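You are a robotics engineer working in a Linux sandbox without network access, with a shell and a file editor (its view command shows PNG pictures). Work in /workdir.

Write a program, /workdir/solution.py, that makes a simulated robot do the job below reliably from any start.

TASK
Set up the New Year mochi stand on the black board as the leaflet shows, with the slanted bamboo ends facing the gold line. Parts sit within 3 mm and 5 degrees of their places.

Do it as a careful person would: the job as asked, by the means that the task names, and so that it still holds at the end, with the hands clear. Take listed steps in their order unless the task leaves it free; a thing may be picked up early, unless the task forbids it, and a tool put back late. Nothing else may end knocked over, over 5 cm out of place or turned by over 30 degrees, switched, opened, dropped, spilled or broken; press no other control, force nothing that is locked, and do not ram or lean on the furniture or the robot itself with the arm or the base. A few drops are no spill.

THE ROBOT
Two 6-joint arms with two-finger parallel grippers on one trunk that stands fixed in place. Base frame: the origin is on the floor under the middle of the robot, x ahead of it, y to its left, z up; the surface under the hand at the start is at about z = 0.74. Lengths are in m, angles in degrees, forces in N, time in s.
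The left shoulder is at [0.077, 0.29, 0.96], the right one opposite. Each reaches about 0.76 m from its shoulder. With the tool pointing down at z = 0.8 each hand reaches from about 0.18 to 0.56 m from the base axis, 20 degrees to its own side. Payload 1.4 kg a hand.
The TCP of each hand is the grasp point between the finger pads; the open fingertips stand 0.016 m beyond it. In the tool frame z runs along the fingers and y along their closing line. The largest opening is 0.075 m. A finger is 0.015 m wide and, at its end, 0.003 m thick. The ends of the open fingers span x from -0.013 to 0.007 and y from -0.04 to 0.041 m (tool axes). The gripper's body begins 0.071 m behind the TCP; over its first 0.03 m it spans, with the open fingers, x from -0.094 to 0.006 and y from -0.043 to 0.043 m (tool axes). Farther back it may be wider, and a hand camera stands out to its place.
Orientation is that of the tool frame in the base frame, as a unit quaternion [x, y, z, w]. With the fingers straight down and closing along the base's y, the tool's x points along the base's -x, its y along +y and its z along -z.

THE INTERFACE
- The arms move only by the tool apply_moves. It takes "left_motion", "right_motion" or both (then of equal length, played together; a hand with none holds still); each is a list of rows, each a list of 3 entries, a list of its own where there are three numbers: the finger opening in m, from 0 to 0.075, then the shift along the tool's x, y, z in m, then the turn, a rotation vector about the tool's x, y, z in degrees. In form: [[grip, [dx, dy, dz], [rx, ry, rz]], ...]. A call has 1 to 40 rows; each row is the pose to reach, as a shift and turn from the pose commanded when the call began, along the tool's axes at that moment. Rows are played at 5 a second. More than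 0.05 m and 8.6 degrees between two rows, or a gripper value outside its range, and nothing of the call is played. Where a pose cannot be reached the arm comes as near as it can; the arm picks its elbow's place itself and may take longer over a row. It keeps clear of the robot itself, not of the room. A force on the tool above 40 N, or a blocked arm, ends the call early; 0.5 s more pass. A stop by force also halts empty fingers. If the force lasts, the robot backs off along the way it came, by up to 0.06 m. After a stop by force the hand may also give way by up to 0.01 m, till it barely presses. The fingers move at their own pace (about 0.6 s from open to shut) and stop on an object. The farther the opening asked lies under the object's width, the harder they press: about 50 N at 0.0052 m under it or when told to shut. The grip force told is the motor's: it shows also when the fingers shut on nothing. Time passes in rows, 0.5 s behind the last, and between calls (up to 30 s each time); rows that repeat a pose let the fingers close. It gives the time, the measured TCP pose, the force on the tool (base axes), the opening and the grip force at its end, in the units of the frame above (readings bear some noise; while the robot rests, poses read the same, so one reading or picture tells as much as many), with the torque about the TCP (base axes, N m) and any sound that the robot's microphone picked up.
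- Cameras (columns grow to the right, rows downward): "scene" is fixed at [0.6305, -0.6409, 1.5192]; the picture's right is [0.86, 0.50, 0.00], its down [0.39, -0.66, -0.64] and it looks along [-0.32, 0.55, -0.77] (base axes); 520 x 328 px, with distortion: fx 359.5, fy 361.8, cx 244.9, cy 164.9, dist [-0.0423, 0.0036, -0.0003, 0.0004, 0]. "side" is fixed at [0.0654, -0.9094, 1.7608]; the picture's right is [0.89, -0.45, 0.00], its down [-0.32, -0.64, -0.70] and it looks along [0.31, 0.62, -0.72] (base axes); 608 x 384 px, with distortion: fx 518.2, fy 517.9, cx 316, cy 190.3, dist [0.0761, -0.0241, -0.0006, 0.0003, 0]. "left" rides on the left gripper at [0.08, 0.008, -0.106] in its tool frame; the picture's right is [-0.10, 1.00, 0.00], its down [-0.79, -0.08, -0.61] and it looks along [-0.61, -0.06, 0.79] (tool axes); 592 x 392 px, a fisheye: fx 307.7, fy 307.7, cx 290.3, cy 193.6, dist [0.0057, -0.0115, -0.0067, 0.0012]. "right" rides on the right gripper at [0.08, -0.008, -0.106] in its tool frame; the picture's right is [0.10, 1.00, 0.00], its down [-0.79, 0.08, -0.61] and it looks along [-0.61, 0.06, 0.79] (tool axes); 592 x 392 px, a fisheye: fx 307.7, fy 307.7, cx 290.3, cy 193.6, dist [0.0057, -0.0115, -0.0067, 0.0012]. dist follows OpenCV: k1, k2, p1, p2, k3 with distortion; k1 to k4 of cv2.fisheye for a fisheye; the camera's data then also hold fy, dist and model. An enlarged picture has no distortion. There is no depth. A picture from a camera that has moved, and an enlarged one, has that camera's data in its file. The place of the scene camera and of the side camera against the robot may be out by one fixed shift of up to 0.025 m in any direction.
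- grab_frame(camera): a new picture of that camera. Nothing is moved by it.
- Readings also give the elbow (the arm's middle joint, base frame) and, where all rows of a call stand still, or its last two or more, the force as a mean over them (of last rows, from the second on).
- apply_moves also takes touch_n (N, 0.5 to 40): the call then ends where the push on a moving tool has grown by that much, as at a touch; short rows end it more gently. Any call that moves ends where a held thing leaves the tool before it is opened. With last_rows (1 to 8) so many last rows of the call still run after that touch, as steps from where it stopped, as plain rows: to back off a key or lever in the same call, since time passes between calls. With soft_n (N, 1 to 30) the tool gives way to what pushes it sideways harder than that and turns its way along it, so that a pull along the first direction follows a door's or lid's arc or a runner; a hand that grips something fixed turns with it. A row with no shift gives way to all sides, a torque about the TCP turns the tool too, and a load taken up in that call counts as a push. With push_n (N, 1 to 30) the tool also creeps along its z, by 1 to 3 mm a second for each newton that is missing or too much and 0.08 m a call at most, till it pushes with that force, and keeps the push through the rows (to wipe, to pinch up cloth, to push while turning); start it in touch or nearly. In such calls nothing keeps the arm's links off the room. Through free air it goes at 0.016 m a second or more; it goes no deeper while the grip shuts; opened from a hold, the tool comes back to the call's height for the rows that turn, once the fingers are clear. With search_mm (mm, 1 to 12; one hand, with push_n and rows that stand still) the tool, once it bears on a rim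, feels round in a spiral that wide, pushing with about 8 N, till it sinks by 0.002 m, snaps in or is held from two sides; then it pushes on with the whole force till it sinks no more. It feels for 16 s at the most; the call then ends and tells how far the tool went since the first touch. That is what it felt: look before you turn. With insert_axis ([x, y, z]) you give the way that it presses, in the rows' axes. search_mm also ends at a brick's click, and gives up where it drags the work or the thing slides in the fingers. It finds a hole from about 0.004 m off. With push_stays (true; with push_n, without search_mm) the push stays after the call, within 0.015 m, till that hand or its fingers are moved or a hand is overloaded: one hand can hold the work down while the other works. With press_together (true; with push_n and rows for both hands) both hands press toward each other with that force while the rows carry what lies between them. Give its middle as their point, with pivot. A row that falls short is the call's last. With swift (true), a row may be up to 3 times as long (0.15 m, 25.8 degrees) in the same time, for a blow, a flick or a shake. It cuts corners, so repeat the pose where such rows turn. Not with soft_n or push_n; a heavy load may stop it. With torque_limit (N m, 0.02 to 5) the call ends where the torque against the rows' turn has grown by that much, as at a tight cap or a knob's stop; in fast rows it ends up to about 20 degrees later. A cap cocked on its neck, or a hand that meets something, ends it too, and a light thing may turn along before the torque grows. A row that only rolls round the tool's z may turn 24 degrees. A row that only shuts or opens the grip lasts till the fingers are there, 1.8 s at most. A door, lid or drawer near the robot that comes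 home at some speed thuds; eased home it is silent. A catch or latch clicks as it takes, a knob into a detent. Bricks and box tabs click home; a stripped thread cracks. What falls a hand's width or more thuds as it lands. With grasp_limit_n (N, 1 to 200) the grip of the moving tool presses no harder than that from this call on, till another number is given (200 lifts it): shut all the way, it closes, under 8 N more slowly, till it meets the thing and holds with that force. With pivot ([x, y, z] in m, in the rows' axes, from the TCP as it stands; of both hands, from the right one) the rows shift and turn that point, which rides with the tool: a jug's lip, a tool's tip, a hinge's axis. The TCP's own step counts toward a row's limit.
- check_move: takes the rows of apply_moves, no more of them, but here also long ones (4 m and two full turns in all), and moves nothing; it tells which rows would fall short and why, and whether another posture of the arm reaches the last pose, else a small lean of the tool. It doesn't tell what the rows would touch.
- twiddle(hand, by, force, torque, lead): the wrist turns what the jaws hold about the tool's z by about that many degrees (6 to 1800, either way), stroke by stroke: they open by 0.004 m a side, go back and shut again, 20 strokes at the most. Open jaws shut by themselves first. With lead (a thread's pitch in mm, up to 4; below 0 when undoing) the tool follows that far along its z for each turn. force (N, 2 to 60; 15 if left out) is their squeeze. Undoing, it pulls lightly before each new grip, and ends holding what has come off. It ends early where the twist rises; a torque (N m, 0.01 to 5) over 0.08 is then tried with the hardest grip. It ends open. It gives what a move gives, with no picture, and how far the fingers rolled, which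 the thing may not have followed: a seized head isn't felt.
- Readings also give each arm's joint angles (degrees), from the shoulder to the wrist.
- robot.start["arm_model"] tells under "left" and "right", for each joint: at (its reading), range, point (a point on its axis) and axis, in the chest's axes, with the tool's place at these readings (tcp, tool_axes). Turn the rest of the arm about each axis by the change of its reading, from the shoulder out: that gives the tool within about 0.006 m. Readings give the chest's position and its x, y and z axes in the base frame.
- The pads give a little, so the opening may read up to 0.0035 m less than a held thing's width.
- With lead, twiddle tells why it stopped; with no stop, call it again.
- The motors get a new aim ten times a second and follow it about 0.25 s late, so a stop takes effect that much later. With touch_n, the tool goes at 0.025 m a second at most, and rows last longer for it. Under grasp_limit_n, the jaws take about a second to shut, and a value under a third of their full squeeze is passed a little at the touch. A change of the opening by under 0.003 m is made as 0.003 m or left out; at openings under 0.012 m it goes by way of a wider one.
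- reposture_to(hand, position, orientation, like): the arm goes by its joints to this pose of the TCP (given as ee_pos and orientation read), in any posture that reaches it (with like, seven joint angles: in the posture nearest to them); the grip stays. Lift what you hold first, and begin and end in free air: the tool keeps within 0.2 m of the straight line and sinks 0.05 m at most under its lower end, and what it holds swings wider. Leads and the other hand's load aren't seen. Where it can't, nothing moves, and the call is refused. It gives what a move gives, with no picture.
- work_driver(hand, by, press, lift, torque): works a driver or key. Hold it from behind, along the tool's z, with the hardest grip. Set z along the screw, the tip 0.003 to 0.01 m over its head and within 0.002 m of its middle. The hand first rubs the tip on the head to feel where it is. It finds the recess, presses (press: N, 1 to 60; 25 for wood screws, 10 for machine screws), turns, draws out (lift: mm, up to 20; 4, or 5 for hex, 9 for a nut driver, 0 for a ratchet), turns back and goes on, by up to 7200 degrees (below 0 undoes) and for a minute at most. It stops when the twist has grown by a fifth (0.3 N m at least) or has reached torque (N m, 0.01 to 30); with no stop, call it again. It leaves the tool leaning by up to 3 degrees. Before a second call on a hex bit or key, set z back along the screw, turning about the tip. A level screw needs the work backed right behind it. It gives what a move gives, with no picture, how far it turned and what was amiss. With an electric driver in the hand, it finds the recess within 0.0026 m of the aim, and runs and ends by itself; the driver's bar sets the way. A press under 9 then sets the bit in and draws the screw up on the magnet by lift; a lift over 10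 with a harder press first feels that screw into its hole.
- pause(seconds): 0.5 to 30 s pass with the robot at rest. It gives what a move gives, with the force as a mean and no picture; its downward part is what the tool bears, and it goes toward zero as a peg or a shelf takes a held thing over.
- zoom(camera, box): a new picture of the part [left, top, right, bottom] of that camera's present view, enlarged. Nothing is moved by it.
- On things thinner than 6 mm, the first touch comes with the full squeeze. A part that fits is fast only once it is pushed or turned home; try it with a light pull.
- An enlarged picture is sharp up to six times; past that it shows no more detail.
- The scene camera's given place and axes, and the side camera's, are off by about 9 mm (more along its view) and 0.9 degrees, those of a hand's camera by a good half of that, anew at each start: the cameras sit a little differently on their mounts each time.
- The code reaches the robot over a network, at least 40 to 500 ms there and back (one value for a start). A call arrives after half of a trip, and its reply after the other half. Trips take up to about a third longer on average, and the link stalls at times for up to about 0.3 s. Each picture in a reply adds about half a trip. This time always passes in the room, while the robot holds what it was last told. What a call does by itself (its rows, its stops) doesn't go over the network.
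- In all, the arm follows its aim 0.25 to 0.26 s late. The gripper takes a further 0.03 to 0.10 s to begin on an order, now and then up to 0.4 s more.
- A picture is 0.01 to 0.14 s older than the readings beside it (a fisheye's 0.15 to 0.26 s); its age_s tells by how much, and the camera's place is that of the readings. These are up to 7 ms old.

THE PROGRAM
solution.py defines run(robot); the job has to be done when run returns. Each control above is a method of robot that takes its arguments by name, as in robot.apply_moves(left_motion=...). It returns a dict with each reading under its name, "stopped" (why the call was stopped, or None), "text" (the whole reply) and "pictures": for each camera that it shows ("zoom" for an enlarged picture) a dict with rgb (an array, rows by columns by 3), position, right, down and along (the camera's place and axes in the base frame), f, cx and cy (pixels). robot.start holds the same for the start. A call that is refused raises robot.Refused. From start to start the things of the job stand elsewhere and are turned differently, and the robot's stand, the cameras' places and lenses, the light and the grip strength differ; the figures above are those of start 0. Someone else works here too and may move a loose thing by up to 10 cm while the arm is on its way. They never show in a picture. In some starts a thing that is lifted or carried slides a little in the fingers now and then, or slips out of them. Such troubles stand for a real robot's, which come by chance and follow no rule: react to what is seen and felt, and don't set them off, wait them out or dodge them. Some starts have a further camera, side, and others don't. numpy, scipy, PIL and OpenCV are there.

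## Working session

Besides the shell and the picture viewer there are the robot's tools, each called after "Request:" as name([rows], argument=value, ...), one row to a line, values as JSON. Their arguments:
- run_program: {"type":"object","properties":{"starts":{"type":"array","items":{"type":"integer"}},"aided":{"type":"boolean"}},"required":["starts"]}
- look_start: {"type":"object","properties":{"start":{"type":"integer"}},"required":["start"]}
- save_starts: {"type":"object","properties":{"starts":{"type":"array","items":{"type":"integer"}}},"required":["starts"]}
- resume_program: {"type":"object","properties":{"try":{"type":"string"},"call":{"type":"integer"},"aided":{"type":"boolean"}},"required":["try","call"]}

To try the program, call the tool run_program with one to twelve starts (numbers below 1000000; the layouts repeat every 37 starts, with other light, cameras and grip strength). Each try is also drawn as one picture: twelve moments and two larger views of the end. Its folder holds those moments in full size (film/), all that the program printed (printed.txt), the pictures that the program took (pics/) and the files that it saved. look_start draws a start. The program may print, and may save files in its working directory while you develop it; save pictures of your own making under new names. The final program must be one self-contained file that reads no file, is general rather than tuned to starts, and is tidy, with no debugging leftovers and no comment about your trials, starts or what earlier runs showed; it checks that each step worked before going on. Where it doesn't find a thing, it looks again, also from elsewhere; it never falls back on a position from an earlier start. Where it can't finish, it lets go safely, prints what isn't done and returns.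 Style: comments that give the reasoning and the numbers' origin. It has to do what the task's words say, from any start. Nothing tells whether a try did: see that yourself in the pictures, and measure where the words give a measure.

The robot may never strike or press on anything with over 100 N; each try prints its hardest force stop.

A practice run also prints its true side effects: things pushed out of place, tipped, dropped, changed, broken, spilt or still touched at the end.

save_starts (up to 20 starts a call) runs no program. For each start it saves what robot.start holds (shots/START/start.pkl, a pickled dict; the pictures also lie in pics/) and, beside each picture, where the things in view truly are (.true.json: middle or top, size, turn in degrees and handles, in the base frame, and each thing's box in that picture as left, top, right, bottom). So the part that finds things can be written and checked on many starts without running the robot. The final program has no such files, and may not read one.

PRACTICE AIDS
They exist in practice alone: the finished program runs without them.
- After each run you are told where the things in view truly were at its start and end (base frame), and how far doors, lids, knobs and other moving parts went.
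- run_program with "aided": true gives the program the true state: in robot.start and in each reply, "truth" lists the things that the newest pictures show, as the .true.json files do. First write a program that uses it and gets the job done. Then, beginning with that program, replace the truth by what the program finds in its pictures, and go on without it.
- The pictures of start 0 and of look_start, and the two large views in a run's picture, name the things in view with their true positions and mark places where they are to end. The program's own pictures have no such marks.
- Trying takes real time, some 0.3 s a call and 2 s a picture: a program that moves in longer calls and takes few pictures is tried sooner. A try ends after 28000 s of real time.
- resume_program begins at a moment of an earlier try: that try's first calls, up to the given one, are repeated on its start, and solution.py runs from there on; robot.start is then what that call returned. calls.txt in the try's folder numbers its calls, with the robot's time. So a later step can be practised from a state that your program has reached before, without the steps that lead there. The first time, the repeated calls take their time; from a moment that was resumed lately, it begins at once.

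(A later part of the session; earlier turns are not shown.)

```bash
cd /workdir; cat src/50_shapes.py
```

```text
# ---------------------------------------------------------------- the things and the hand
# Sizes are in mm, measured in close pictures from several sides. A part's origin is the middle of
# its foot, and its axes are the board's once it stands in its place: x away from the gold line.

def square(half, z):
    return rectangle((-half, half), (-half, half), z)


def circle(radius, z, x=0, y=0):
    return ellipse([x, y, z], [radius, 0, 0], [0, radius, 0])


def quarters(points):
    return [np.array(points, float) @ turn(2, k * np.pi / 2).T for k in range(4)]


def octagon(half, corner, z):
    return np.vstack(quarters([(half, -corner, z), (half, corner, z)]))


def stroke(a, b, outward, kind, step=2):
    return edge_points(MM * np.array([a]), MM * np.array([b]), unit(np.array([outward], float)), kind, step * MM)


def board_shape():
    """The origin is the middle of the red block, on the board's top face."""
    slab = cuboid((-70, 82), (-130, 130), (-22, 0))
    block = Solid(MM * np.vstack([square(22.2, 0), square(22.2, 8.6), square(21, 10)]))
    gold = [figure(circle(r, 0.5, y=y), WARM, 3, hollow=r < 22) for y in (-98, 98) for r in (24.1, 19.9)]
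    gold += [figure(rectangle((-64.1, -59.7), (-122.2, 122.2), 0.5), WARM, 4)]
    gold += [figure(rectangle((62, 70.2), y, 0.5), WARM) for y in ((7.6, 20.1), (-20.1, -7.6))]
    return Shape([slab, block], gold, [(block, RED), (slab, COOL)], 3)


def pedestal_shape():
    section = (28, 0), (28, 48), (24.4, 48), (23.05, 47.2), (23.05, 0)
    walls = [Solid(MM * wall) for wall in quarters([(x, s * x, z) for s in (1, -1) for x, z in section])]
    marks = [figure(square(28, 48), LIGHT), figure(square(23.05, 47.2), LIGHT, hollow=True)]
    marks += [figure(dot, RED, 1.5) for dot in quarters(ellipse([28.2, 0, 24], [0, 9.1, 0], [0, 0, 9.1]))]
    marks += [stroke(a, b, a * [1, 1, 0], ANY) for a, b in quarters([(28, 28, 2), (28, 28, 46)])]
    return Shape(walls, marks)


def dish_shape():
    outer, inner = octagon(52, 36.4, 26), octagon(48.7, 33.95, 26)
    walls = [Solid(MM * np.array([(x, y, z) for x, y, _ in (outer[i - 1], outer[i], inner[i - 1], inner[i])
                                  for z in (8.2, 26)])) for i in range(8)]
    floor = Solid(MM * np.vstack([octagon(52, 36.4, 8.2), octagon(52, 36.4, 11.9)]))
    marks = [figure(outer, LIGHT, 3), figure(inner, LIGHT, 3, hollow=True), figure(octagon(52, 36.4, 8.2), ANY, 3)]
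    marks += [figure(np.vstack(quarters([(r, 0, 12.4)])), RED, 3, hollow=r < 40) for r in (47.4, 39)]
    return Shape(walls + [floor, cuboid((-22, 22), (-22, 22), (0, 8.2))], marks)


def mochi_shape(radius, height):
    """Two quarter ellipses that meet at 0.39 of the height, between a flat foot and a flat top."""
    arc = np.linspace(0, np.pi / 2, 7)
    profile = [(0.895 + 0.105 * np.cos(a), 0.39 - 0.39 * np.sin(a)) for a in arc[::2]]
    profile += [(0.43 + 0.57 * np.cos(a), 0.39 + 0.61 * np.sin(a)) for a in arc[1:]]
    body = lathe(np.array(profile) * (radius, height), sides=40)
    return Shape([body], outlines=[(body, PALE)], step=1.5)


def orange_shape():
    body = lathe([(9.7, 0), (15.4, 9.9), (15.55, 15.75), (12.6, 22.65), (8.4, 24.5)], sides=40)
    leaf = Solid(MM * np.array([(s * half, -along, z) for along, half in ((0, 0), (5, 4.05), (11.1, 3.6), (15.1, 0))
                                for s in (1, -1) for z in (25.8, 26.4)]))
    return Shape([body, leaf], outlines=[(body, WARM), (leaf, GREEN)], step=1)


def posy_shape():
    pot = lathe([(18, 0), (18, 29.4), (17.3, 30.1)], sides=32)
    stalks, marks = [], [figure(circle(16.9, 30.3), GREEN)]
    for z, way in itertools.product((13.5, 22.5), (1, -1)):  # the two cords round the pot
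        marks.append(figure(circle(18.3, z + way), DARK))
        marks[-1][:, 6:9] = way * UP
    for middle in (6.9, 0, 92.3), (-4.16, 6.62, 74.3), (-4.16, -6.62, 62.3):
        def cut(r, middle=np.array(middle)):
            return ellipse(middle, [r, 0, 1.486 * r], [0, r, 0], 24)
        stalks.append(Solid(MM * np.vstack([cut(6.1), cut(6.1) * [1, 1, 0] + [0, 0, 30.1]])))
        marks += [figure(cut(r) + [0, 0, 0.2], LIGHT, 1.5, hollow=r < 5) for r in (6, 3.76)]
    return Shape([pot] + stalks, marks, [(stalk, GREEN) for stalk in stalks] + [(pot, ANY)])


FAN_HUB = np.array([0, 0, 108.3])


def fan_shape():
    """The leaf has ten ribs, red and gold by turns, with the two middle ones red."""
    angles = np.linspace(-65, 65, 11) * DEG
    rim = FAN_HUB + 52 * np.c_[0 * angles, np.sin(angles), np.cos(angles)]
    leaf = Solid(MM * np.vstack([np.vstack([rim, FAN_HUB]) + [x, 0, 0] for x in (1.5, -1.5)]))
    stem = cuboid((-2, 2), (-5, 5), (0, 116))
    marks = [stroke(0.7 * FAN_HUB + 0.3 * rim[i] + [x, 0, 0], rim[i] + [x, 0, 0],
                    way * np.array([0, np.cos(angles[i]), -np.sin(angles[i])]), RED, 3)
             for x in (1.6, -1.6) for i, way in zip((1, 2, 3, 4, 6, 7, 8, 9), itertools.cycle((1, -1)))]
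    return Shape([leaf, stem], marks, [(leaf, WARM), (stem, RED)])


def holder_shape():
    stone = cuboid((-28, 28), (-33, 33), (0, 34))
    return Shape([stone], outlines=[(stone, COOL)])


def leaflet_shape():
    tent = Solid(MM * np.array([(x, y, z) for y in (-210, 210) for x, z in ((-96.5, 0), (96.5, 0), (0, 265))]))
    face = [(-95.8, -210, 2), (-95.8, 210, 2), (0, 210, 265), (0, -210, 265)]
    return Shape([tent], [figure(np.array(face) - [0.5, 0, 0], PALE, 6)])


# The hand, in the tool frame. The fingers are given shut; the first lies on the side of +y.
FINGER_SECTIONS = (16, -6.4, 2.7), (-11.3, -25, 7.5), (-38, -46, 18.7), (-57, -94, 26), (-72, -94, 26)  # z, back, thickness
FINGERS = [[Solid(MM * np.array([(x, side * y, z) for z, back, thick in sections for x in (7, back) for y in (0, thick)]))
            for sections in (FINGER_SECTIONS[:2], FINGER_SECTIONS[1:3], FINGER_SECTIONS[2:])] for side in (1, -1)]
PALM = [cuboid((-94, 8), (-44, 44), (-100, -70)), lathe([(32, -200), (32, -100)], (-44, 0), 8)]
CAMERA = [cuboid((-10, 102), (-24, 24), (-150, -103))]


def fingers_shape():
    """The outline of the open fingers, as their own camera sees it."""
    path = np.array([(-41.3, 37.5, -35), (-6.4, 37.5, 15.9), (7, 37.5, 15.5), (7, 40.2, 15.5), (7, 45, -11.3), (7, 54.9, -35)])
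    outward = np.array([(-1, 0, 1), (0, 0, 1), (0, 0, 1), (0, 3, 1), (0, 3, 1)])
    marks = [stroke(path[i] * mirror, path[i + 1] * mirror, outward[i] * mirror, DARK, step)
             for mirror in ((1, 1, 1), (1, -1, 1)) for i, step in enumerate((2, 0.8, 0.4, 1.5, 1.5))]
    return Shape(PALM, marks)


def hand_points():
    """Points on the hand for clearance: the place with shut fingers, the side to which it moves as they open, and
    the room it needs, which grows away from the fingertips, as the error of the hand's direction does."""
    groups = [(solid.surface(step), side) for finger, side in zip(FINGERS, (1, -1))
              for solid, step in zip(finger, (6 * MM, 12 * MM, 24 * MM))]
    groups += [(solid.surface(24 * MM), 0) for solid in PALM + CAMERA]
    points = np.vstack([group for group, _ in groups])
    sides = np.concatenate([np.full(len(group), side) for group, side in groups])
    return points, np.outer(sides, (0, 1, 0)), 0.06 * np.linalg.norm(points - (0, 0, 0.012), axis=1)


HAND_POINTS, HAND_SIDES, HAND_ROOM = hand_points()


# ---------------------------------------------------------------- the parts and how to hold them

GAP = 7 * MM  # between each open finger and the part


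def opening_for(width):
    return np.minimum(width + 2 * GAP, OPEN)


def pinch(point, heading, tilt, depth, floor=0):
    """The tool's pose for a grip at a point of a part (mm), that deep between the pads. The fingers close
    level, across the heading, and lean that far along it (degrees); their tips stay above the floor."""
    R = turn(2, heading * DEG) @ turn(1, -tilt * DEG) @ FINGERS_DOWN
    T = pose(R, MM * (np.array(point) - R @ (-0.3 * depth, 0, 16 - depth)))
    lowest = apply(T, MM * np.array([(7, 0, 16), (-6.4, 0, 16)]))[:, 2].min()
    return shifted(T, max(0, floor * MM - lowest) * UP)


def round_grips(width, height, depth, floor, headings, tilts=range(-20, 51, 10)):
    return [(pinch((0, 0, height), heading, tilt, depth, floor), width) for heading in headings for tilt in tilts]


def dish_grips():
    """The dish is too wide for the hand, so it is held by its wall; the walls at the corners lie farther out."""
    return [(pinch(turn(2, wall * DEG) @ (60.5 if wall % 90 else 50.35, 0, 20), wall + way, tilt, 5, 15), 3.5)
            for wall in range(0, 360, 45) for way in (90, -90) for tilt in range(-20, 51, 10)]


def fan_grips():
    """By the faces of the leaf, from above or from either side; or by the stem's edges, which reaches farther."""
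    grips = []
    for way, tilt in itertools.product((1, -1), range(-95, 96, 5)):
        spoke = -way * np.clip(tilt, -45, 45) * DEG
        grips.append((pinch(FAN_HUB + (0, 30 * np.sin(spoke), 30 * np.cos(spoke)), 90 * way, tilt, 12), 3))
    return grips + [(pinch((0, 0, 80), heading, tilt, 6), 10) for heading in (0, 180) for tilt in range(60, 91, 10)]


class Thing:
    def __init__(self, name, shape):
        self.name, self.shape, self.pose = name, shape, None


class Part(Thing):
    """A part of the stand. Places: its foot on the board (mm). Turns: how many headings look the same.
    Sink: how deep it goes into or over what carries it (mm). Squeeze: the grip's limit (N)."""

    def __init__(self, name, shape, places, turns, sink, squeeze, grips):
        super().__init__(name, shape)
        self.turns, self.sink, self.squeeze = turns, sink * MM, squeeze
        self.places = np.array([standing(*MM * np.array(place), k * 2 * np.pi / turns) for place in places for k in range(turns)])
        tools, widths = np.array([T for T, _ in grips]), MM * np.array([width for _, width in grips])
        hands = apply(tools, HAND_POINTS + HAND_SIDES * opening_for(widths)[:, None, None] / 2)
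        clear = distances(hands, HAND_ROOM, [(np.eye(4), shape.solids)])[:, 1] > 0
        self.grips, self.widths = tools[clear], widths[clear]
        self.box = np.array(list(itertools.product(*zip(shape.corners.min(0), shape.corners.max(0)))))
        points = np.vstack([solid.surface(8 * MM) for solid in shape.solids])
        self.points = points[np.unique(np.floor(points / (8 * MM)), axis=0, return_index=True)[1]]


def parts_in_order():
    """The parts in the leaflet's order. Soft food keeps a dent from 7 N on."""
    around = range(0, 360, 18)
    return [Part("pedestal", pedestal_shape(), [(0, 0, 0)], 4, 10, 25, round_grips(56, 30, 14, 12, range(0, 360, 90))),
            Part("dish", dish_shape(), [(0, 0, 39.8)], 4, 8, 50, dish_grips()),
            Part("large mochi", mochi_shape(28.8, 23), [(0, 0, 52)], 20, 0, 4, round_grips(57, 9, 6, 3, around)),
            Part("small mochi", mochi_shape(22, 19), [(0, 0, 75)], 20, 0, 4, round_grips(43, 8, 5, 3, around)),
            Part("orange", orange_shape(), [(0, 0, 94)], 1, 0, 4, round_grips(30, 13, 7, 4, range(18, 378, 36))),
            Part("fan", fan_shape(), [(66, 0, -15)], 1, 15, 25, fan_grips()),
            *(Part("posy", posy_shape(), [(0, 98, -8), (0, -98, -8)], 1, 8, 25, round_grips(36, 22, 8, 13, range(0, 360, 15)))
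              for _ in range(2))]
```

```bash
cd /workdir; cat src/70_planning.py; cat dev.py build.py exp/log.py exp/e6.py tmp/p1.py tmp/lay.py
```

```text
# ---------------------------------------------------------------- clearance, ways and plans

HOVER = 22 * MM      # a part's foot above the mouth of its place; slow descents this long land best
TRAVEL_ROOM = 0.022  # beside a moving arm, which trails its aim and cuts corners
LINK_RADIUS = 0.04
TRUNK = [cuboid((-200, 120), (-400, 400), (0, 930)), cuboid((-100, 90), (-90, 90), (930, 1700))]
# Other people's things stand farther along the bench, none within 0.58 m of the board's middle.
NEIGHBOURS = [cuboid((-300, 400), y, (-22, 80)) for y in ((570, 1200), (-1200, -570))]
NEIGHBOURS += [cuboid((80, 400), (540, 1200), (-22, 250))]

Move = collections.namedtuple("Move", "cost arm grip width goal taker", defaults=[None])


def hand_bodies(tool, opening):
    """The hand as posed groups of solids, the camera last."""
    fingers = [(tool @ pose(p=(0, side * opening / 2, 0)), finger) for finger, side in zip(FINGERS, (1, -1))]
    return fingers + [(tool, PALM), (tool, CAMERA)]


def link_points(arm, joints):
    """The elbow, the middle of the forearm, and the two joints of the wrist."""
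    points = arm.kin.links(joints)[1]
    return np.stack([points[..., 2, :], points[..., 2:4, :].mean(-2), points[..., 3, :], points[..., 4, :]], -2)


def arm_bodies(arm, joints, opening):
    ball = lathe([(25, -40), (40, -20), (40, 20), (25, 40)], sides=6).points
    points = link_points(arm, joints)
    links = [Solid(np.vstack([ball + points[i], ball + points[j]])) for i, j in ((0, 2), (2, 3))]
    return [(np.eye(4), links)] + hand_bodies(arm.tool(joints), opening)


def arm_distances(arm, joints, opening, bodies, load=None):
    """Distances as above for the arm at a stack of joint angles; the load is points in the tool frame."""
    hand, needs = HAND_POINTS + HAND_SIDES * np.reshape(opening, (-1, 1, 1)) / 2, HAND_ROOM
    if load is not None:
        hand, needs = np.vstack([hand[0], load]), np.r_[needs, np.zeros(len(load))]
    points = np.concatenate([apply(arm.tool(joints), hand), link_points(arm, joints)], -2)
    return distances(points, np.r_[needs, np.full(4, LINK_RADIUS)], bodies)


def stand_off(part, T, tool):
    """Where the hand starts toward a grip: halfway between above it and behind it, 25 mm over the part's top."""
    way = unit(UP - tool[..., :3, 2])
    rise = apply(T, part.box)[..., 2].max(-1) - tool[..., 2, 3] + 0.016 * np.abs(tool[..., 2, 2]) + 0.025
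    return shifted(tool, way * (rise / way[..., 2])[..., None])


class Scene:
    """What is known of the bench, and what the arms can do on it."""

    def __init__(self, arms):
        self.arms, self.parts = arms, parts_in_order()
        self.board, self.leaflet = Thing("board", board_shape()), Thing("leaflet", leaflet_shape())
        self.holder = Thing("fan holder", holder_shape())
        self.fan = next(part for part in self.parts if part.name == "fan")

    def other(self, arm):
        return self.arms[arm is self.arms[0]]

    def things(self, without=()):
        return [thing for thing in (self.board, self.leaflet, self.holder, *self.parts)
                if thing.pose is not None and thing not in without]

    def bodies(self, without=()):
        found = [(thing.pose, thing.shape.solids) for thing in self.things(without)] + [(np.eye(4), TRUNK)]
        if self.board.pose is not None:
            found.append((standing(*self.board.pose[:3, 3]), NEIGHBOURS))
        return found

    def bodies_for(self, arm):
        """All that this arm must keep off, the other arm included, and the points of its own load."""
        other = self.other(arm)
        load = arm.load and apply(inv(arm.tool()) @ arm.load.pose, arm.load.points)
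        return self.bodies([arm.load]) + arm_bodies(other, other.joints(), other.grip), load

    # Ways

    def way(self, arm, goal):
        """The shortest clear way to these joint angles, as corners, by way of poses above and behind its ends."""
        start = arm.joints()
        bodies, load = self.bodies_for(arm)
        ends = np.array([start, goal])
        end_room = arm_distances(arm, ends, arm.grip, bodies, load)
        known = {}

        def clear(a, b):
            if (a.tobytes(), b.tobytes()) not in known:
                path = np.linspace(a, b, int(np.abs(b - a).max() / (2 * DEG)) + 2)
                # Near its ends a way may be as tight as they are.
                gone = np.linalg.norm(arm.tool(path)[:, None, :3, 3] - arm.tool(ends)[:, :3, 3], axis=-1)
                need = np.minimum((end_room - 2 * MM + 0.2 * gone[..., None]).min(1), TRAVEL_ROOM)
                known[a.tobytes(), b.tobytes()] = np.all(arm_distances(arm, path, arm.grip, bodies, load) >= need)
            return known[a.tobytes(), b.tobytes()]

        def corners(joints):
            T = arm.tool(joints)
            back = unit((arm.kin.base - T[:3, 3]) * (1, 1, 0))
            shifts = np.array([up * UP + b * back for up in (0.03, 0.06, 0.1, 0.15, 0.21) for b in (0, 0.04, 0.09, 0.16)])
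            found = arm.joints_for(shifted(T, shifts))
            found[:, 3] = np.minimum(found[:, 3], 80 * DEG)  # high up, the hand has to lean forward
            return [joints, *found[arm.room(found) > 3 * DEG]]

        def length(way):
            return np.linalg.norm(np.diff(way, axis=0) * (1, 1, 1, 0.5, 0.5, 0.3), axis=1).sum()

        ways = [(start, a, b, goal) for a in corners(start) for b in corners(goal)]
        for way in sorted(ways, key=length):
            if clear(*way[:2]) and clear(*way[2:]) and clear(*way[1:3]):
                return np.array(way)
        return None

    # Plans

    def effort(self, arm, part, T, grips, widths, bodies):
        """How awkward it is to take or leave a part at T with these grips: infinite if impossible, else a sum
        that grows as joints near their ends, as the hand leans, and as it nears something. Without bodies,
        only the joints are judged. T may be a stack."""
        tools = T @ grips
        stations = np.stack([tools, stand_off(part, T, tools), shifted(tools, (part.sink + HOVER) * UP)])
        joints = arm.joints_for(stations)
        room = arm.room(joints).min(0)
        cost = 2 * np.exp(-np.maximum(room, 0) / (6 * DEG)) + 0.2 * ((lean_of(-tools) - 15 * DEG) / (45 * DEG)) ** 2
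        # An arm that is nearly straight is soft up and down and can hardly correct its reach.
        cost = np.where(room > 2.5 * DEG, cost + 2 * np.exp(-np.maximum(joints[0, ..., 2] - 20 * DEG, 0) / (12 * DEG)), np.inf)
        able = np.isfinite(cost)
        if bodies and able.any():
            openings = opening_for(np.broadcast_to(widths, able.shape)[able])
            ways = np.stack([joints[0][able], (joints[0][able] + joints[1][able]) / 2, joints[1][able]])
            gaps = arm_distances(arm, ways, openings, bodies).min(0)
            cost[able] += np.where(gaps.min(-1) > 0, np.exp(-np.maximum(gaps, 0) / (5 * MM)).sum(-1), np.inf)
        return cost

    def efforts(self, part, T):
        bodies = self.bodies([part])
        return np.array([self.effort(arm, part, T, part.grips, part.widths, bodies) for arm in self.arms])

    def free_places(self, part):
        places = self.board.pose @ part.places
        taken = [other.pose[:3, 3] for other in self.parts if other.name == part.name and other is not part and other.pose is not None]
        return np.array([T for T in places if all(np.linalg.norm(T[:3, 3] - p) > 0.03 for p in taken)])

    def free_spots(self, part):
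        """Poses on the table, in front of the board or beside it, where a part can be set down for a new grip."""
        grid = [(x, y, TABLE_Z) for x in np.arange(-0.17, 0.06, 0.02) for y in np.arange(-0.36, 0.37, 0.02)]
        spots = np.array(grid) + self.board.pose[:3, 3] * (1, 1, 0)
        radius = np.linalg.norm(part.points[:, :2], axis=1).max()
        room = distances(spots[:, None] + 0.015 * UP, radius, self.bodies([part]))[:, 1:].min(1)
        spots = spots[(room > 0.018) & (spots[:, 0] - radius > self.board.pose[0, 3] - 0.21)]
        yaws = np.arange(0, 360, 15) * DEG
        return pose(turn(2, yaws), spots[:, None]).reshape(-1, 4, 4)

    def plan(self, part):
        """The next move of a part: to its place if one grip serves at both ends, else to a change of grip."""
        places = self.free_places(part)
        here, there = self.efforts(part, part.pose), np.array([self.efforts(part, T) for T in places])
        k, a, g = np.unravel_index(np.argmin(here + there), there.shape)
        move = Move(here[a, g] + there[k, a, g], self.arms[a], part.grips[g], part.widths[g], places[k])
        if move.cost > 4:
            move = min(move, *self.regrips(part, here, there.min(0)), move, key=lambda m: m.cost)
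        if not np.isfinite(move.cost):
            raise Trouble(f"no grip takes the {part.name} toward its place")
        return move

    def regrips(self, part, here, there):
        """Moves to a pose where a grip that serves here can give way to one that serves there.
        The fan can't stand by itself, so it goes from hand to hand in the air."""
        if part is self.fan:
            spots = np.array([standing(x, y, z, yaw * DEG) for x in (0.34, 0.38, 0.42) for y in (-0.12, -0.06, 0, 0.06, 0.12)
                              for z in (0.8, 0.84, 0.88) for yaw in range(-60, 61, 15)])
        else:
            spots = self.free_spots(part)
        bodies = self.bodies([part])
        if part is self.fan:
            spots = spots[distances(apply(spots, part.points), 0, bodies).min(1) > 0.035]
        first, second = ([(a, g) for a in (0, 1) for g in np.argsort(costs[a])[:10] if np.isfinite(costs[a, g])]
                         for costs in (here, there))

        def legs(poses, bodies):
            return [np.array([costs[a, g] + self.effort(self.arms[a], part, poses, part.grips[g], part.widths[g], bodies)
                              for a, g in holds]) for costs, holds in ((here, first), (there, second))]

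        if not (first and second and len(spots)):
            return []
        rough = sum(leg.min(0) for leg in legs(spots, None))
        order = np.argsort(rough)[:np.isfinite(rough).sum()]
        spots = spots[order[np.unique((np.linspace(0, 0.7, 60) ** 2 * len(order)).astype(int))]] if len(order) else spots[:1]
        to, on = legs(spots, bodies)
        total = to[:, None] + on
        for i, j, k in zip(*np.unravel_index(np.argsort(total, axis=None)[:300], total.shape)):
            (a, g), (b, h) = first[i], second[j]
            move = Move(total[i, j, k] + 1, self.arms[a], part.grips[g], part.widths[g], spots[k])
            if part is not self.fan or not np.isfinite(move.cost):
                return [move]
            taker = Move(0, self.arms[b], part.grips[h], part.widths[h], None)
            giver = arm_bodies(move.arm, move.arm.joints_for(move.goal @ move.grip), opening_for(move.width))
            joints = taker.arm.joints_for(move.goal @ taker.grip)[None]
            if a != b and arm_distances(taker.arm, joints, opening_for(taker.width), giver).min() > 0.015:
                return [move._replace(taker=taker)]
        return []
import pickle,glob,sys,time,json,os
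import numpy as np
np.set_printoptions(precision=3,suppress=True,linewidth=200)
from mont import mont
for _f in sorted(glob.glob('/workdir/src/*.py')): exec(compile(open(_f).read(),_f,'exec'))
class Stub:
    def __init__(s,start): s.start=start
def load_start(n): return pickle.load(open(f'/workdir/shots/{n}/start.pkl','rb'))
def draw(view,items,scale=2,rad=1.0):
    im=cv2.resize(np.ascontiguousarray(view.rgb[...,::-1]),None,fx=scale,fy=scale,interpolation=cv2.INTER_CUBIC)
    for shape,T in items:
        s=Sighting(view,shape,T,np.zeros(6))
        if s.count<12: continue
        f,c=s.nearest()
        for uv,ok in zip(s.uv,(c>.3)&(np.abs(f)<1)):
            cv2.circle(im,tuple(np.round(((uv+.5)*scale-.5)*16).astype(int)),int(16*rad),(255,255,0) if ok else (255,0,255),-1,cv2.LINE_AA,4)
    return im
def crop(im,view,shape,T,scale=2,pad=25):
    uv=view.project(apply(T,shape.corners))*scale; a=np.maximum(uv.min(0)-pad,0).astype(int); b=(uv.max(0)+pad).astype(int)
    return im[a[1]:b[1],a[0]:b[0]]
def fitsize(im,n):
    k=n/max(im.shape[:2]); return cv2.resize(im,None,fx=k,fy=k,interpolation=cv2.INTER_AREA if k<1 else cv2.INTER_CUBIC)
import sys,glob
def build(files,out='solution.py'):
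    open(out,'w').write(''.join(open(f).read() for f in files))
if __name__=='__main__':
    build(sys.argv[1:] or sorted(glob.glob('src/*.py')))

import pickle
class Logged:
    def __init__(s,robot): s.r=robot; s.start=robot.start; s.Refused=robot.Refused; s.f=open('log.txt','w'); s.n=0
    def __getattr__(s,name):
        def call(**kw):
            s.n+=1
            r=getattr(s.r,name)(**kw); s.last=r
            s.f.write(f'--- {s.n} {name} '+' '.join(f'{k}={len(v)} rows, last {np.round(np.r_[v[-1][0],v[-1][1],v[-1][2]],4).tolist()}' if k.endswith('motion') else f'{k}={v}' for k,v in kw.items())+'\n'+r['text']+'\n'); s.f.flush()
            return r
        return call

import pickle
def run(robot):
    robot=Logged(robot); SH=[]
    A=[Arm(robot,s) for s in('left','right')]
    def tool(a,x,y,z,h,t): return pose(turn(2,a.kin.sign*h*DEG)@turn(1,-t*DEG)@FINGERS_DOWN,(x,-a.kin.sign*y,z))
    def go(a,T): return a.travel([a.joints(),a.joints_for(T)])
    for a in A:
        a.reposture(a.tool()); go(a,tool(a,.22,.52,.99,-50,0))
    for a in A:
        for v in((.30,.44,.99,-10,5),(.36,.38,1.0,0,35),(.36,.12,1.0,15,35),(.31,.16,.99,10,5)):
            go(a,tool(a,*v)); SH.append(dict(side=a.side,pic=robot.grab_frame(camera=a.side)['pictures'][a.side],q=a.q.copy(),aim=a.aim.copy()))
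        go(a,tool(a,.22,.52,.99,-50,0))
    pickle.dump((SH,{k:v for k,v in robot.start.items() if k!='pictures'}),open('shots.pkl','wb'))
    fan=parts_in_order()[5]; H=standing(.36,-.03,.90,20*DEG); L,R=A
    G=H@fan.grips[79]; K=H@fan.grips[71]
    R.set_grip(.012); L.set_grip(.017)
    go(R,G); S=shifted(K,-.12*K[:3,2]); print(L.room(L.joints_for(S))/DEG); go(L,S)
    r=robot.check_move(left_motion=[[.017,[0,0,d],[0,0,0]] for d in np.arange(.08,.19,.005)]); print(r['text'][:900])
    r=robot.check_move(left_motion=[[.017,[0,0,.12],[0,0,0]]]+[[.017,[0,d,.12],[0,0,0]] for d in np.sign(K[0,1])*-np.arange(0,.06,.004)]); print(r['text'][:900])
import sys; sys.path.insert(0,'tmp')
from dev import *
from lay import layout
NAME={'wooden pedestal':('pedestal',0),'offering dish':('dish',0),'large round mochi':('large mochi',0),'small round mochi':('small mochi',0),'little orange':('orange',90),'paper fan':('fan',90),'bamboo posy':('posy',90)}
def fill(sc,L):
    for t in L:
        c=t['centre']
        if t['name'] in NAME:
            n,d=NAME[t['name']]; p=[p for p in sc.parts if p.name==n and p.pose is None][0]; p.pose=standing(*c[:2],t['foot_top_z'][0],(t['yaw']+d)*DEG)
        if t['name']=='lacquer board': sc.board.pose=standing(c[0]-.006,c[1],.762)
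        if t['name']=='stone holder': sc.holder.pose=standing(*c[:2],.74,(t['yaw']+90)*DEG)
        if t['name']=='mochi stand leaflet': sc.leaflet.pose=standing(*c[:2],.74,(t['yaw']+90)*DEG)
def scene(n):
    stub=Stub(load_start(n)); arms=[Arm(stub,s) for s in('left','right')]; sc=Scene(arms); fill(sc,layout(n)); return sc
def desc(arm,T):
    q=arm.joints_for(T); z=T[:3,2]; return '%d°/%d'%(np.arccos(-z[2])/DEG,arm.room(q)/DEG)
if __name__=='__main__':
  for n in map(int,sys.argv[1:]):
    sc=scene(n); out=[]; t0=time.time()
    if sc.leaflet.pose is None: sc.leaflet.pose=standing(sc.board.pose[0,3]+.215,sc.board.pose[1,3]+(.07 if n in(16,18) else 0),.74)
    for p in sc.parts:
        for k in range(3):
            try: m=sc.plan(p)
            except Trouble as e: out.append(p.name+' FAIL'); p.pose=sc.free_places(p)[0]; break
            direct=m.goal[2,3]>.745 and m.taker is None
            out.append('%s%s %s %.1f %s>%s'%(p.name[:3],'' if direct else '*',m.arm.side[0],m.cost,desc(m.arm,p.pose@m.grip),desc(m.arm,m.goal@m.grip)))
            p.pose=m.goal
            if m.taker:
                p.pose=sc.free_places(p)[0]; out[-1]+=' (%s %.2f %.2f %.2f %d; %s>%s)'%(m.taker.arm.side[0],*m.goal[:3,3],yaw_of(m.goal)/DEG,desc(m.taker.arm,m.goal@m.taker.grip),desc(m.taker.arm,p.pose@m.taker.grip))
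            if direct or m.taker: break
    print(n,'%.0fs'%(time.time()-t0),' | '.join(out),flush=True)
import json,glob,pickle,numpy as np
def layout(n):
    T={}
    for f in glob.glob(f'/workdir/shots/{n}/pics/*.true.json'):
        for t in json.load(open(f))['things']:
            T[(t['name'],tuple(t['centre']))]=t
    return list(T.values())
if __name__=='__main__':
  short={'wooden pedestal':'ped','offering dish':'dish','large round mochi':'L','small round mochi':'S','little orange':'O','paper fan':'fan','bamboo posy':'P','lacquer board':'B'}
  others={}
  for n in range(20):
    L=layout(n); s=pickle.load(open(f'/workdir/shots/{n}/start.pkl','rb'))
    out=[]
    for k in ['lacquer board']+list(short)[:-1]:
        for t in L:
            if t['name']==k: out.append('%s(%.2f %.2f %d)'%(short[k],*t['centre'][:2],t['yaw']))
    for t in L:
        if t['name'] not in short and t['name']!='stone holder': others.setdefault(t['name'],[]).append((n,t['centre'],t['size'],t['yaw']))
    print(n,*out)
  for k,v in others.items():
    C=np.array([c for _,c,_,_ in v]); print(k,len(v),C.min(0),C.max(0),v[0][2])
```

View /workdir/start0/pics/000_side.png

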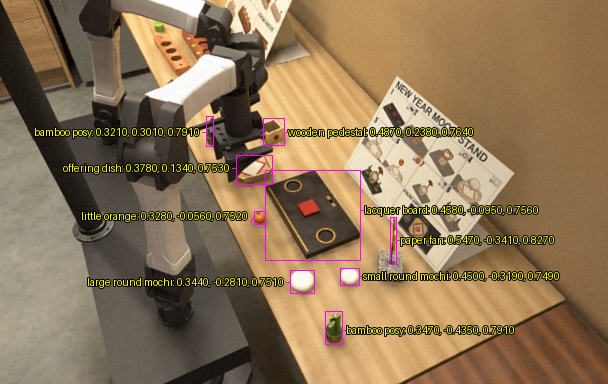

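```bash
cd /workdir; ls runs/ | head -50; ls runs/009_start5; python3 tmp/lay.py | cut -c1-220; python3 - <<'E'
import pickle
S,st=pickle.load(open('runs/009_start5/shots.pkl','rb'))
print(st.keys()); print(st['truth'][:3] if isinstance(st['truth'],list) else st['truth'])
print({k:v for k,v in S[0]['pic'].items() if k!='rgb'})
E
```

```text
001_start0
003_start15
004_start0
005_start0
006_start0
006_start2
006_start3
007_start0
007_start2
007_start9
008_start0
008_start2
008_start9
009_start1
009_start11
009_start13
009_start14
009_start16
009_start19
009_start3
009_start4
009_start5
009_start6
009_start7
009_start8
calls.txt
film
film.png
log.txt
pics
printed.txt
shots.pkl
solution.py
0 B(0.46 -0.10 -90) ped(0.49 0.24 9) dish(0.38 0.13 -95) L(0.34 -0.28 -64) S(0.45 -0.32 103) O(0.33 -0.06 90) fan(0.55 -0.34 -122) P(0.32 0.30 -132) P(0.35 -0.43 -126)
1 B(0.51 0.06 -90) ped(0.38 0.03 28) dish(0.54 0.33 95) L(0.51 -0.32 -127) S(0.47 -0.14 -167) O(0.35 0.13 64) fan(0.58 -0.21 -90) P(0.41 0.39 28) P(0.38 -0.09 -167)
2 B(0.51 -0.04 -90) ped(0.41 0.22 93) dish(0.54 0.24 86) L(0.35 -0.11 -61) S(0.39 -0.35 46) O(0.36 0.05 -117) fan(0.53 -0.33 -96) P(0.50 0.36 110) P(0.47 -0.45 104)
3 B(0.46 0.01 -90) ped(0.40 0.43 128) dish(0.56 0.30 -111) L(0.35 -0.23 178) S(0.61 -0.32 107) O(0.31 0.04 -41) fan(0.49 -0.30 -117) P(0.39 0.22 -6) P(0.32 -0.11 9)
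4 B(0.46 -0.10 -90) ped(0.34 0.12 131) dish(0.56 0.18 42) L(0.38 -0.32 -11) S(0.32 -0.03 -17) O(0.49 -0.45 -113) fan(0.49 -0.36 -55) P(0.44 0.20 154) P(0.36 -0.46 -20)
5 B(0.56 -0.10 -90) ped(0.42 0.00 52) dish(0.60 0.23 51) L(0.45 -0.36 30) S(0.56 -0.48 -130) O(0.46 -0.28 52) fan(0.70 -0.37 -104) P(0.48 0.14 -139) P(0.60 -0.30 64)
6 B(0.51 0.06 -90) ped(0.66 0.29 32) dish(0.50 0.28 -164) L(0.44 -0.17 65) S(0.39 -0.26 -166) O(0.51 -0.26 -115) fan(0.58 -0.21 -91) P(0.35 0.17 78) P(0.39 -0.04 -135)
7 B(0.46 -0.04 -90) ped(0.45 0.34 -73) dish(0.34 0.34 -81) L(0.41 -0.44 53) S(0.33 -0.28 -18) O(0.34 -0.17 81) fan(0.55 -0.24 -110) P(0.32 0.00 118) P(0.34 -0.07 -13)
8 B(0.46 -0.10 -90) ped(0.32 0.11 -100) dish(0.41 0.25 -31) L(0.57 -0.46 112) S(0.35 -0.51 -24) O(0.42 -0.27 -72) fan(0.49 -0.34 -108) P(0.57 0.29 54) P(0.33 -0.29 126)
9 B(0.46 -0.04 -90) ped(0.34 0.33 171) dish(0.51 0.29 136) L(0.32 0.05 98) S(0.41 -0.33 54) O(0.45 -0.41 -58) fan(0.53 -0.24 -101) P(0.32 0.13 -75) P(0.31 -0.43 50)
10 B(0.46 -0.04 -90) ped(0.39 0.19 -107) dish(0.51 0.37 -80) L(0.40 -0.38 -114) S(0.29 -0.10 179) O(0.51 -0.29 -86) fan(0.59 -0.32 -114) P(0.36 0.27 72) P(0.32 -0.21 -25)
11 B(0.51 0.01 -90) ped(0.37 0.41 -151) dish(0.45 0.24 -99) L(0.45 -0.22 -18) S(0.53 -0.24 176) O(0.47 -0.37 -43) fan(0.64 -0.27 -95) P(0.37 0.02 -75) P(0.55 -0.37 27)
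12 B(0.51 0.06 -90) ped(0.36 0.05 40) dish(0.55 0.36 -167) L(0.46 -0.17 -19) S(0.31 -0.16 180) O(0.33 -0.06 128) fan(0.58 -0.20 -83) P(0.43 0.39 -144) P(0.46 -0.29 -165)
13 B(0.46 -0.04 -90) ped(0.32 0.28 127) dish(0.45 0.20 125) L(0.30 -0.30 75) S(0.32 -0.41 -70) O(0.33 -0.04 16) fan(0.60 -0.32 -57) P(0.30 0.15 113) P(0.52 -0.29 55)
14 B(0.46 -0.04 -90) ped(0.32 -0.10 -131) dish(0.38 0.20 87) L(0.54 -0.43 168) S(0.35 -0.29 140) O(0.34 -0.47 -72) fan(0.55 -0.33 -119) P(0.32 0.04 99) P(0.46 -0.28 84)
15 B(0.56 -0.10 -90) ped(0.43 0.08 -175) dish(0.60 0.24 93) L(0.40 -0.08 135) S(0.42 -0.23 96) O(0.40 -0.16 -119) fan(0.61 -0.34 -122) P(0.50 0.09 -70) P(0.53 -0.43 63)
16 B(0.46 -0.04 -90) ped(0.54 0.35 9) dish(0.51 0.19 0) L(0.66 -0.24 -22) S(0.42 -0.44 -168) O(0.33 -0.06 74) fan(0.45 -0.24 -99) P(0.39 0.18 142) P(0.53 -0.30 -178)
17 B(0.51 0.01 -90) ped(0.55 0.36 -175) dish(0.49 0.24 123) L(0.41 -0.32 87) S(0.38 -0.20 47) O(0.69 -0.36 -127) fan(0.53 -0.24 -84) P(0.35 0.14 -177) P(0.37 -0.12 -41)
18 B(0.51 0.01 -90) ped(0.37 0.17 -46) dish(0.53 0.33 172) L(0.39 -0.18 -148) S(0.37 -0.03 -134) O(0.35 0.07 137) fan(0.50 -0.20 -116) P(0.40 0.39 -81) P(0.69 -0.26 -18)
19 B(0.46 0.10 -90) ped(0.33 0.24 4) dish(0.61 0.38 158) L(0.32 0.14 -56) S(0.34 -0.14 -169) O(0.32 0.04 102) fan(0.51 -0.20 -89) P(0.36 0.34 -89) P(0.41 -0.07 74)
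teacup lid 8 [ 0.32  -0.69   0.755] [ 0.37  -0.59   0.755] [0.062, 0.062, 0.031]
blue teacup 7 [ 0.29  -0.8    0.773] [ 0.34  -0.7    0.773] [0.058, 0.057, 0.066]
wooden saucer 5 [ 0.42  -0.78   0.748] [ 0.47  -0.68   0.748] [0.11, 0.11, 0.016]
thumb nut 4 [0.352 0.535 0.749] [0.452 0.635 0.749] [0.03, 0.03, 0.018]
wooden pusher 5 [0.442 0.515 0.768] [0.622 0.615 0.768] [0.036, 0.036, 0.055]
mochi stand leaflet 8 [ 0.663 -0.127  0.873] [0.722 0.115 0.873] [0.42, 0.193, 0.265]
dict_keys(['stopped', 'text', 'time_s', 'left_ee_pos', 'left_orientation', 'left_contact_force', 'left_moment', 'left_gripper_width', 'left_grasp_force', 'left_joint angles', 'left_elbow', 'right_ee_pos', 'right_orientation', 'right_contact_force', 'right_moment', 'right_gripper_width', 'right_grasp_force', 'right_joint angles', 'right_elbow', 'chest position', 'chest axes', 'truth', 'arm_model'])
[{'name': 'wooden pedestal', 'centre': [0.417, 0.002, 0.764], 'size': [0.056, 0.056, 0.048], 'yaw': 52.0, 'tilt': 0, 'foot_top_z': [0.74, 0.788]}, {'name': 'offering dish', 'centre': [0.597, 0.229, 0.753], 'size': [0.104, 0.104, 0.026], 'yaw': 51.0, 'tilt': 0, 'foot_top_z': [0.74, 0.766]}, {'name': 'large round mochi', 'centre': [0.454, -0.361, 0.751], 'size': [0.058, 0.055, 0.023], 'yaw': 30.0, 'tilt': 0, 'foot_top_z': [0.74, 0.763]}]
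{'position': array([0.2133, 0.4302, 1.0878]), 'right': array([-0.0698,  0.9975,  0.0117]), 'down': array([0.7407, 0.044 , 0.6705]), 'along': array([ 0.6684,  0.0555, -0.7418]), 'f': 307.7, 'cx': 290.3, 'cy': 193.6, 'fy': 307.7, 'dist': array([ 0.0057, -0.0115, -0.0067,  0.0012]), 'model': 'fisheye', 'age_s': 0.228}
```

```bash
cd /workdir; cat mont.py; python3 - <<'E'
import pickle,cv2,numpy as np
for n in (1,7):
    S,st=pickle.load(open(f'runs/009_start{n}/shots.pkl','rb'))
    ims=[s['pic']['rgb'][...,::-1] for s in S]
    cv2.imwrite(f'tmp/s{n}.png',np.vstack([np.hstack(ims[i:i+3]) for i in (0,4)]+[np.hstack([ims[3],ims[7],ims[7]*0])]))
E
```

```text
import sys, cv2, numpy as np
def mont(files, out, cols=2, scale=1.0):
    ims=[cv2.imread(f) if isinstance(f,str) else f for f in files]
    h=max(i.shape[0] for i in ims); w=max(i.shape[1] for i in ims)
    rows=(len(ims)+cols-1)//cols
    M=np.zeros((rows*h,cols*w,3),np.uint8)
    for k,i in enumerate(ims):
        r,c=divmod(k,cols); M[r*h:r*h+i.shape[0],c*w:c*w+i.shape[1]]=i
    if scale!=1: M=cv2.resize(M,None,fx=scale,fy=scale,interpolation=cv2.INTER_CUBIC if scale>1 else cv2.INTER_AREA)
    cv2.imwrite(out,M)
if __name__=='__main__':
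    mont(sys.argv[4:],sys.argv[1],int(sys.argv[2]),float(sys.argv[3]))
```

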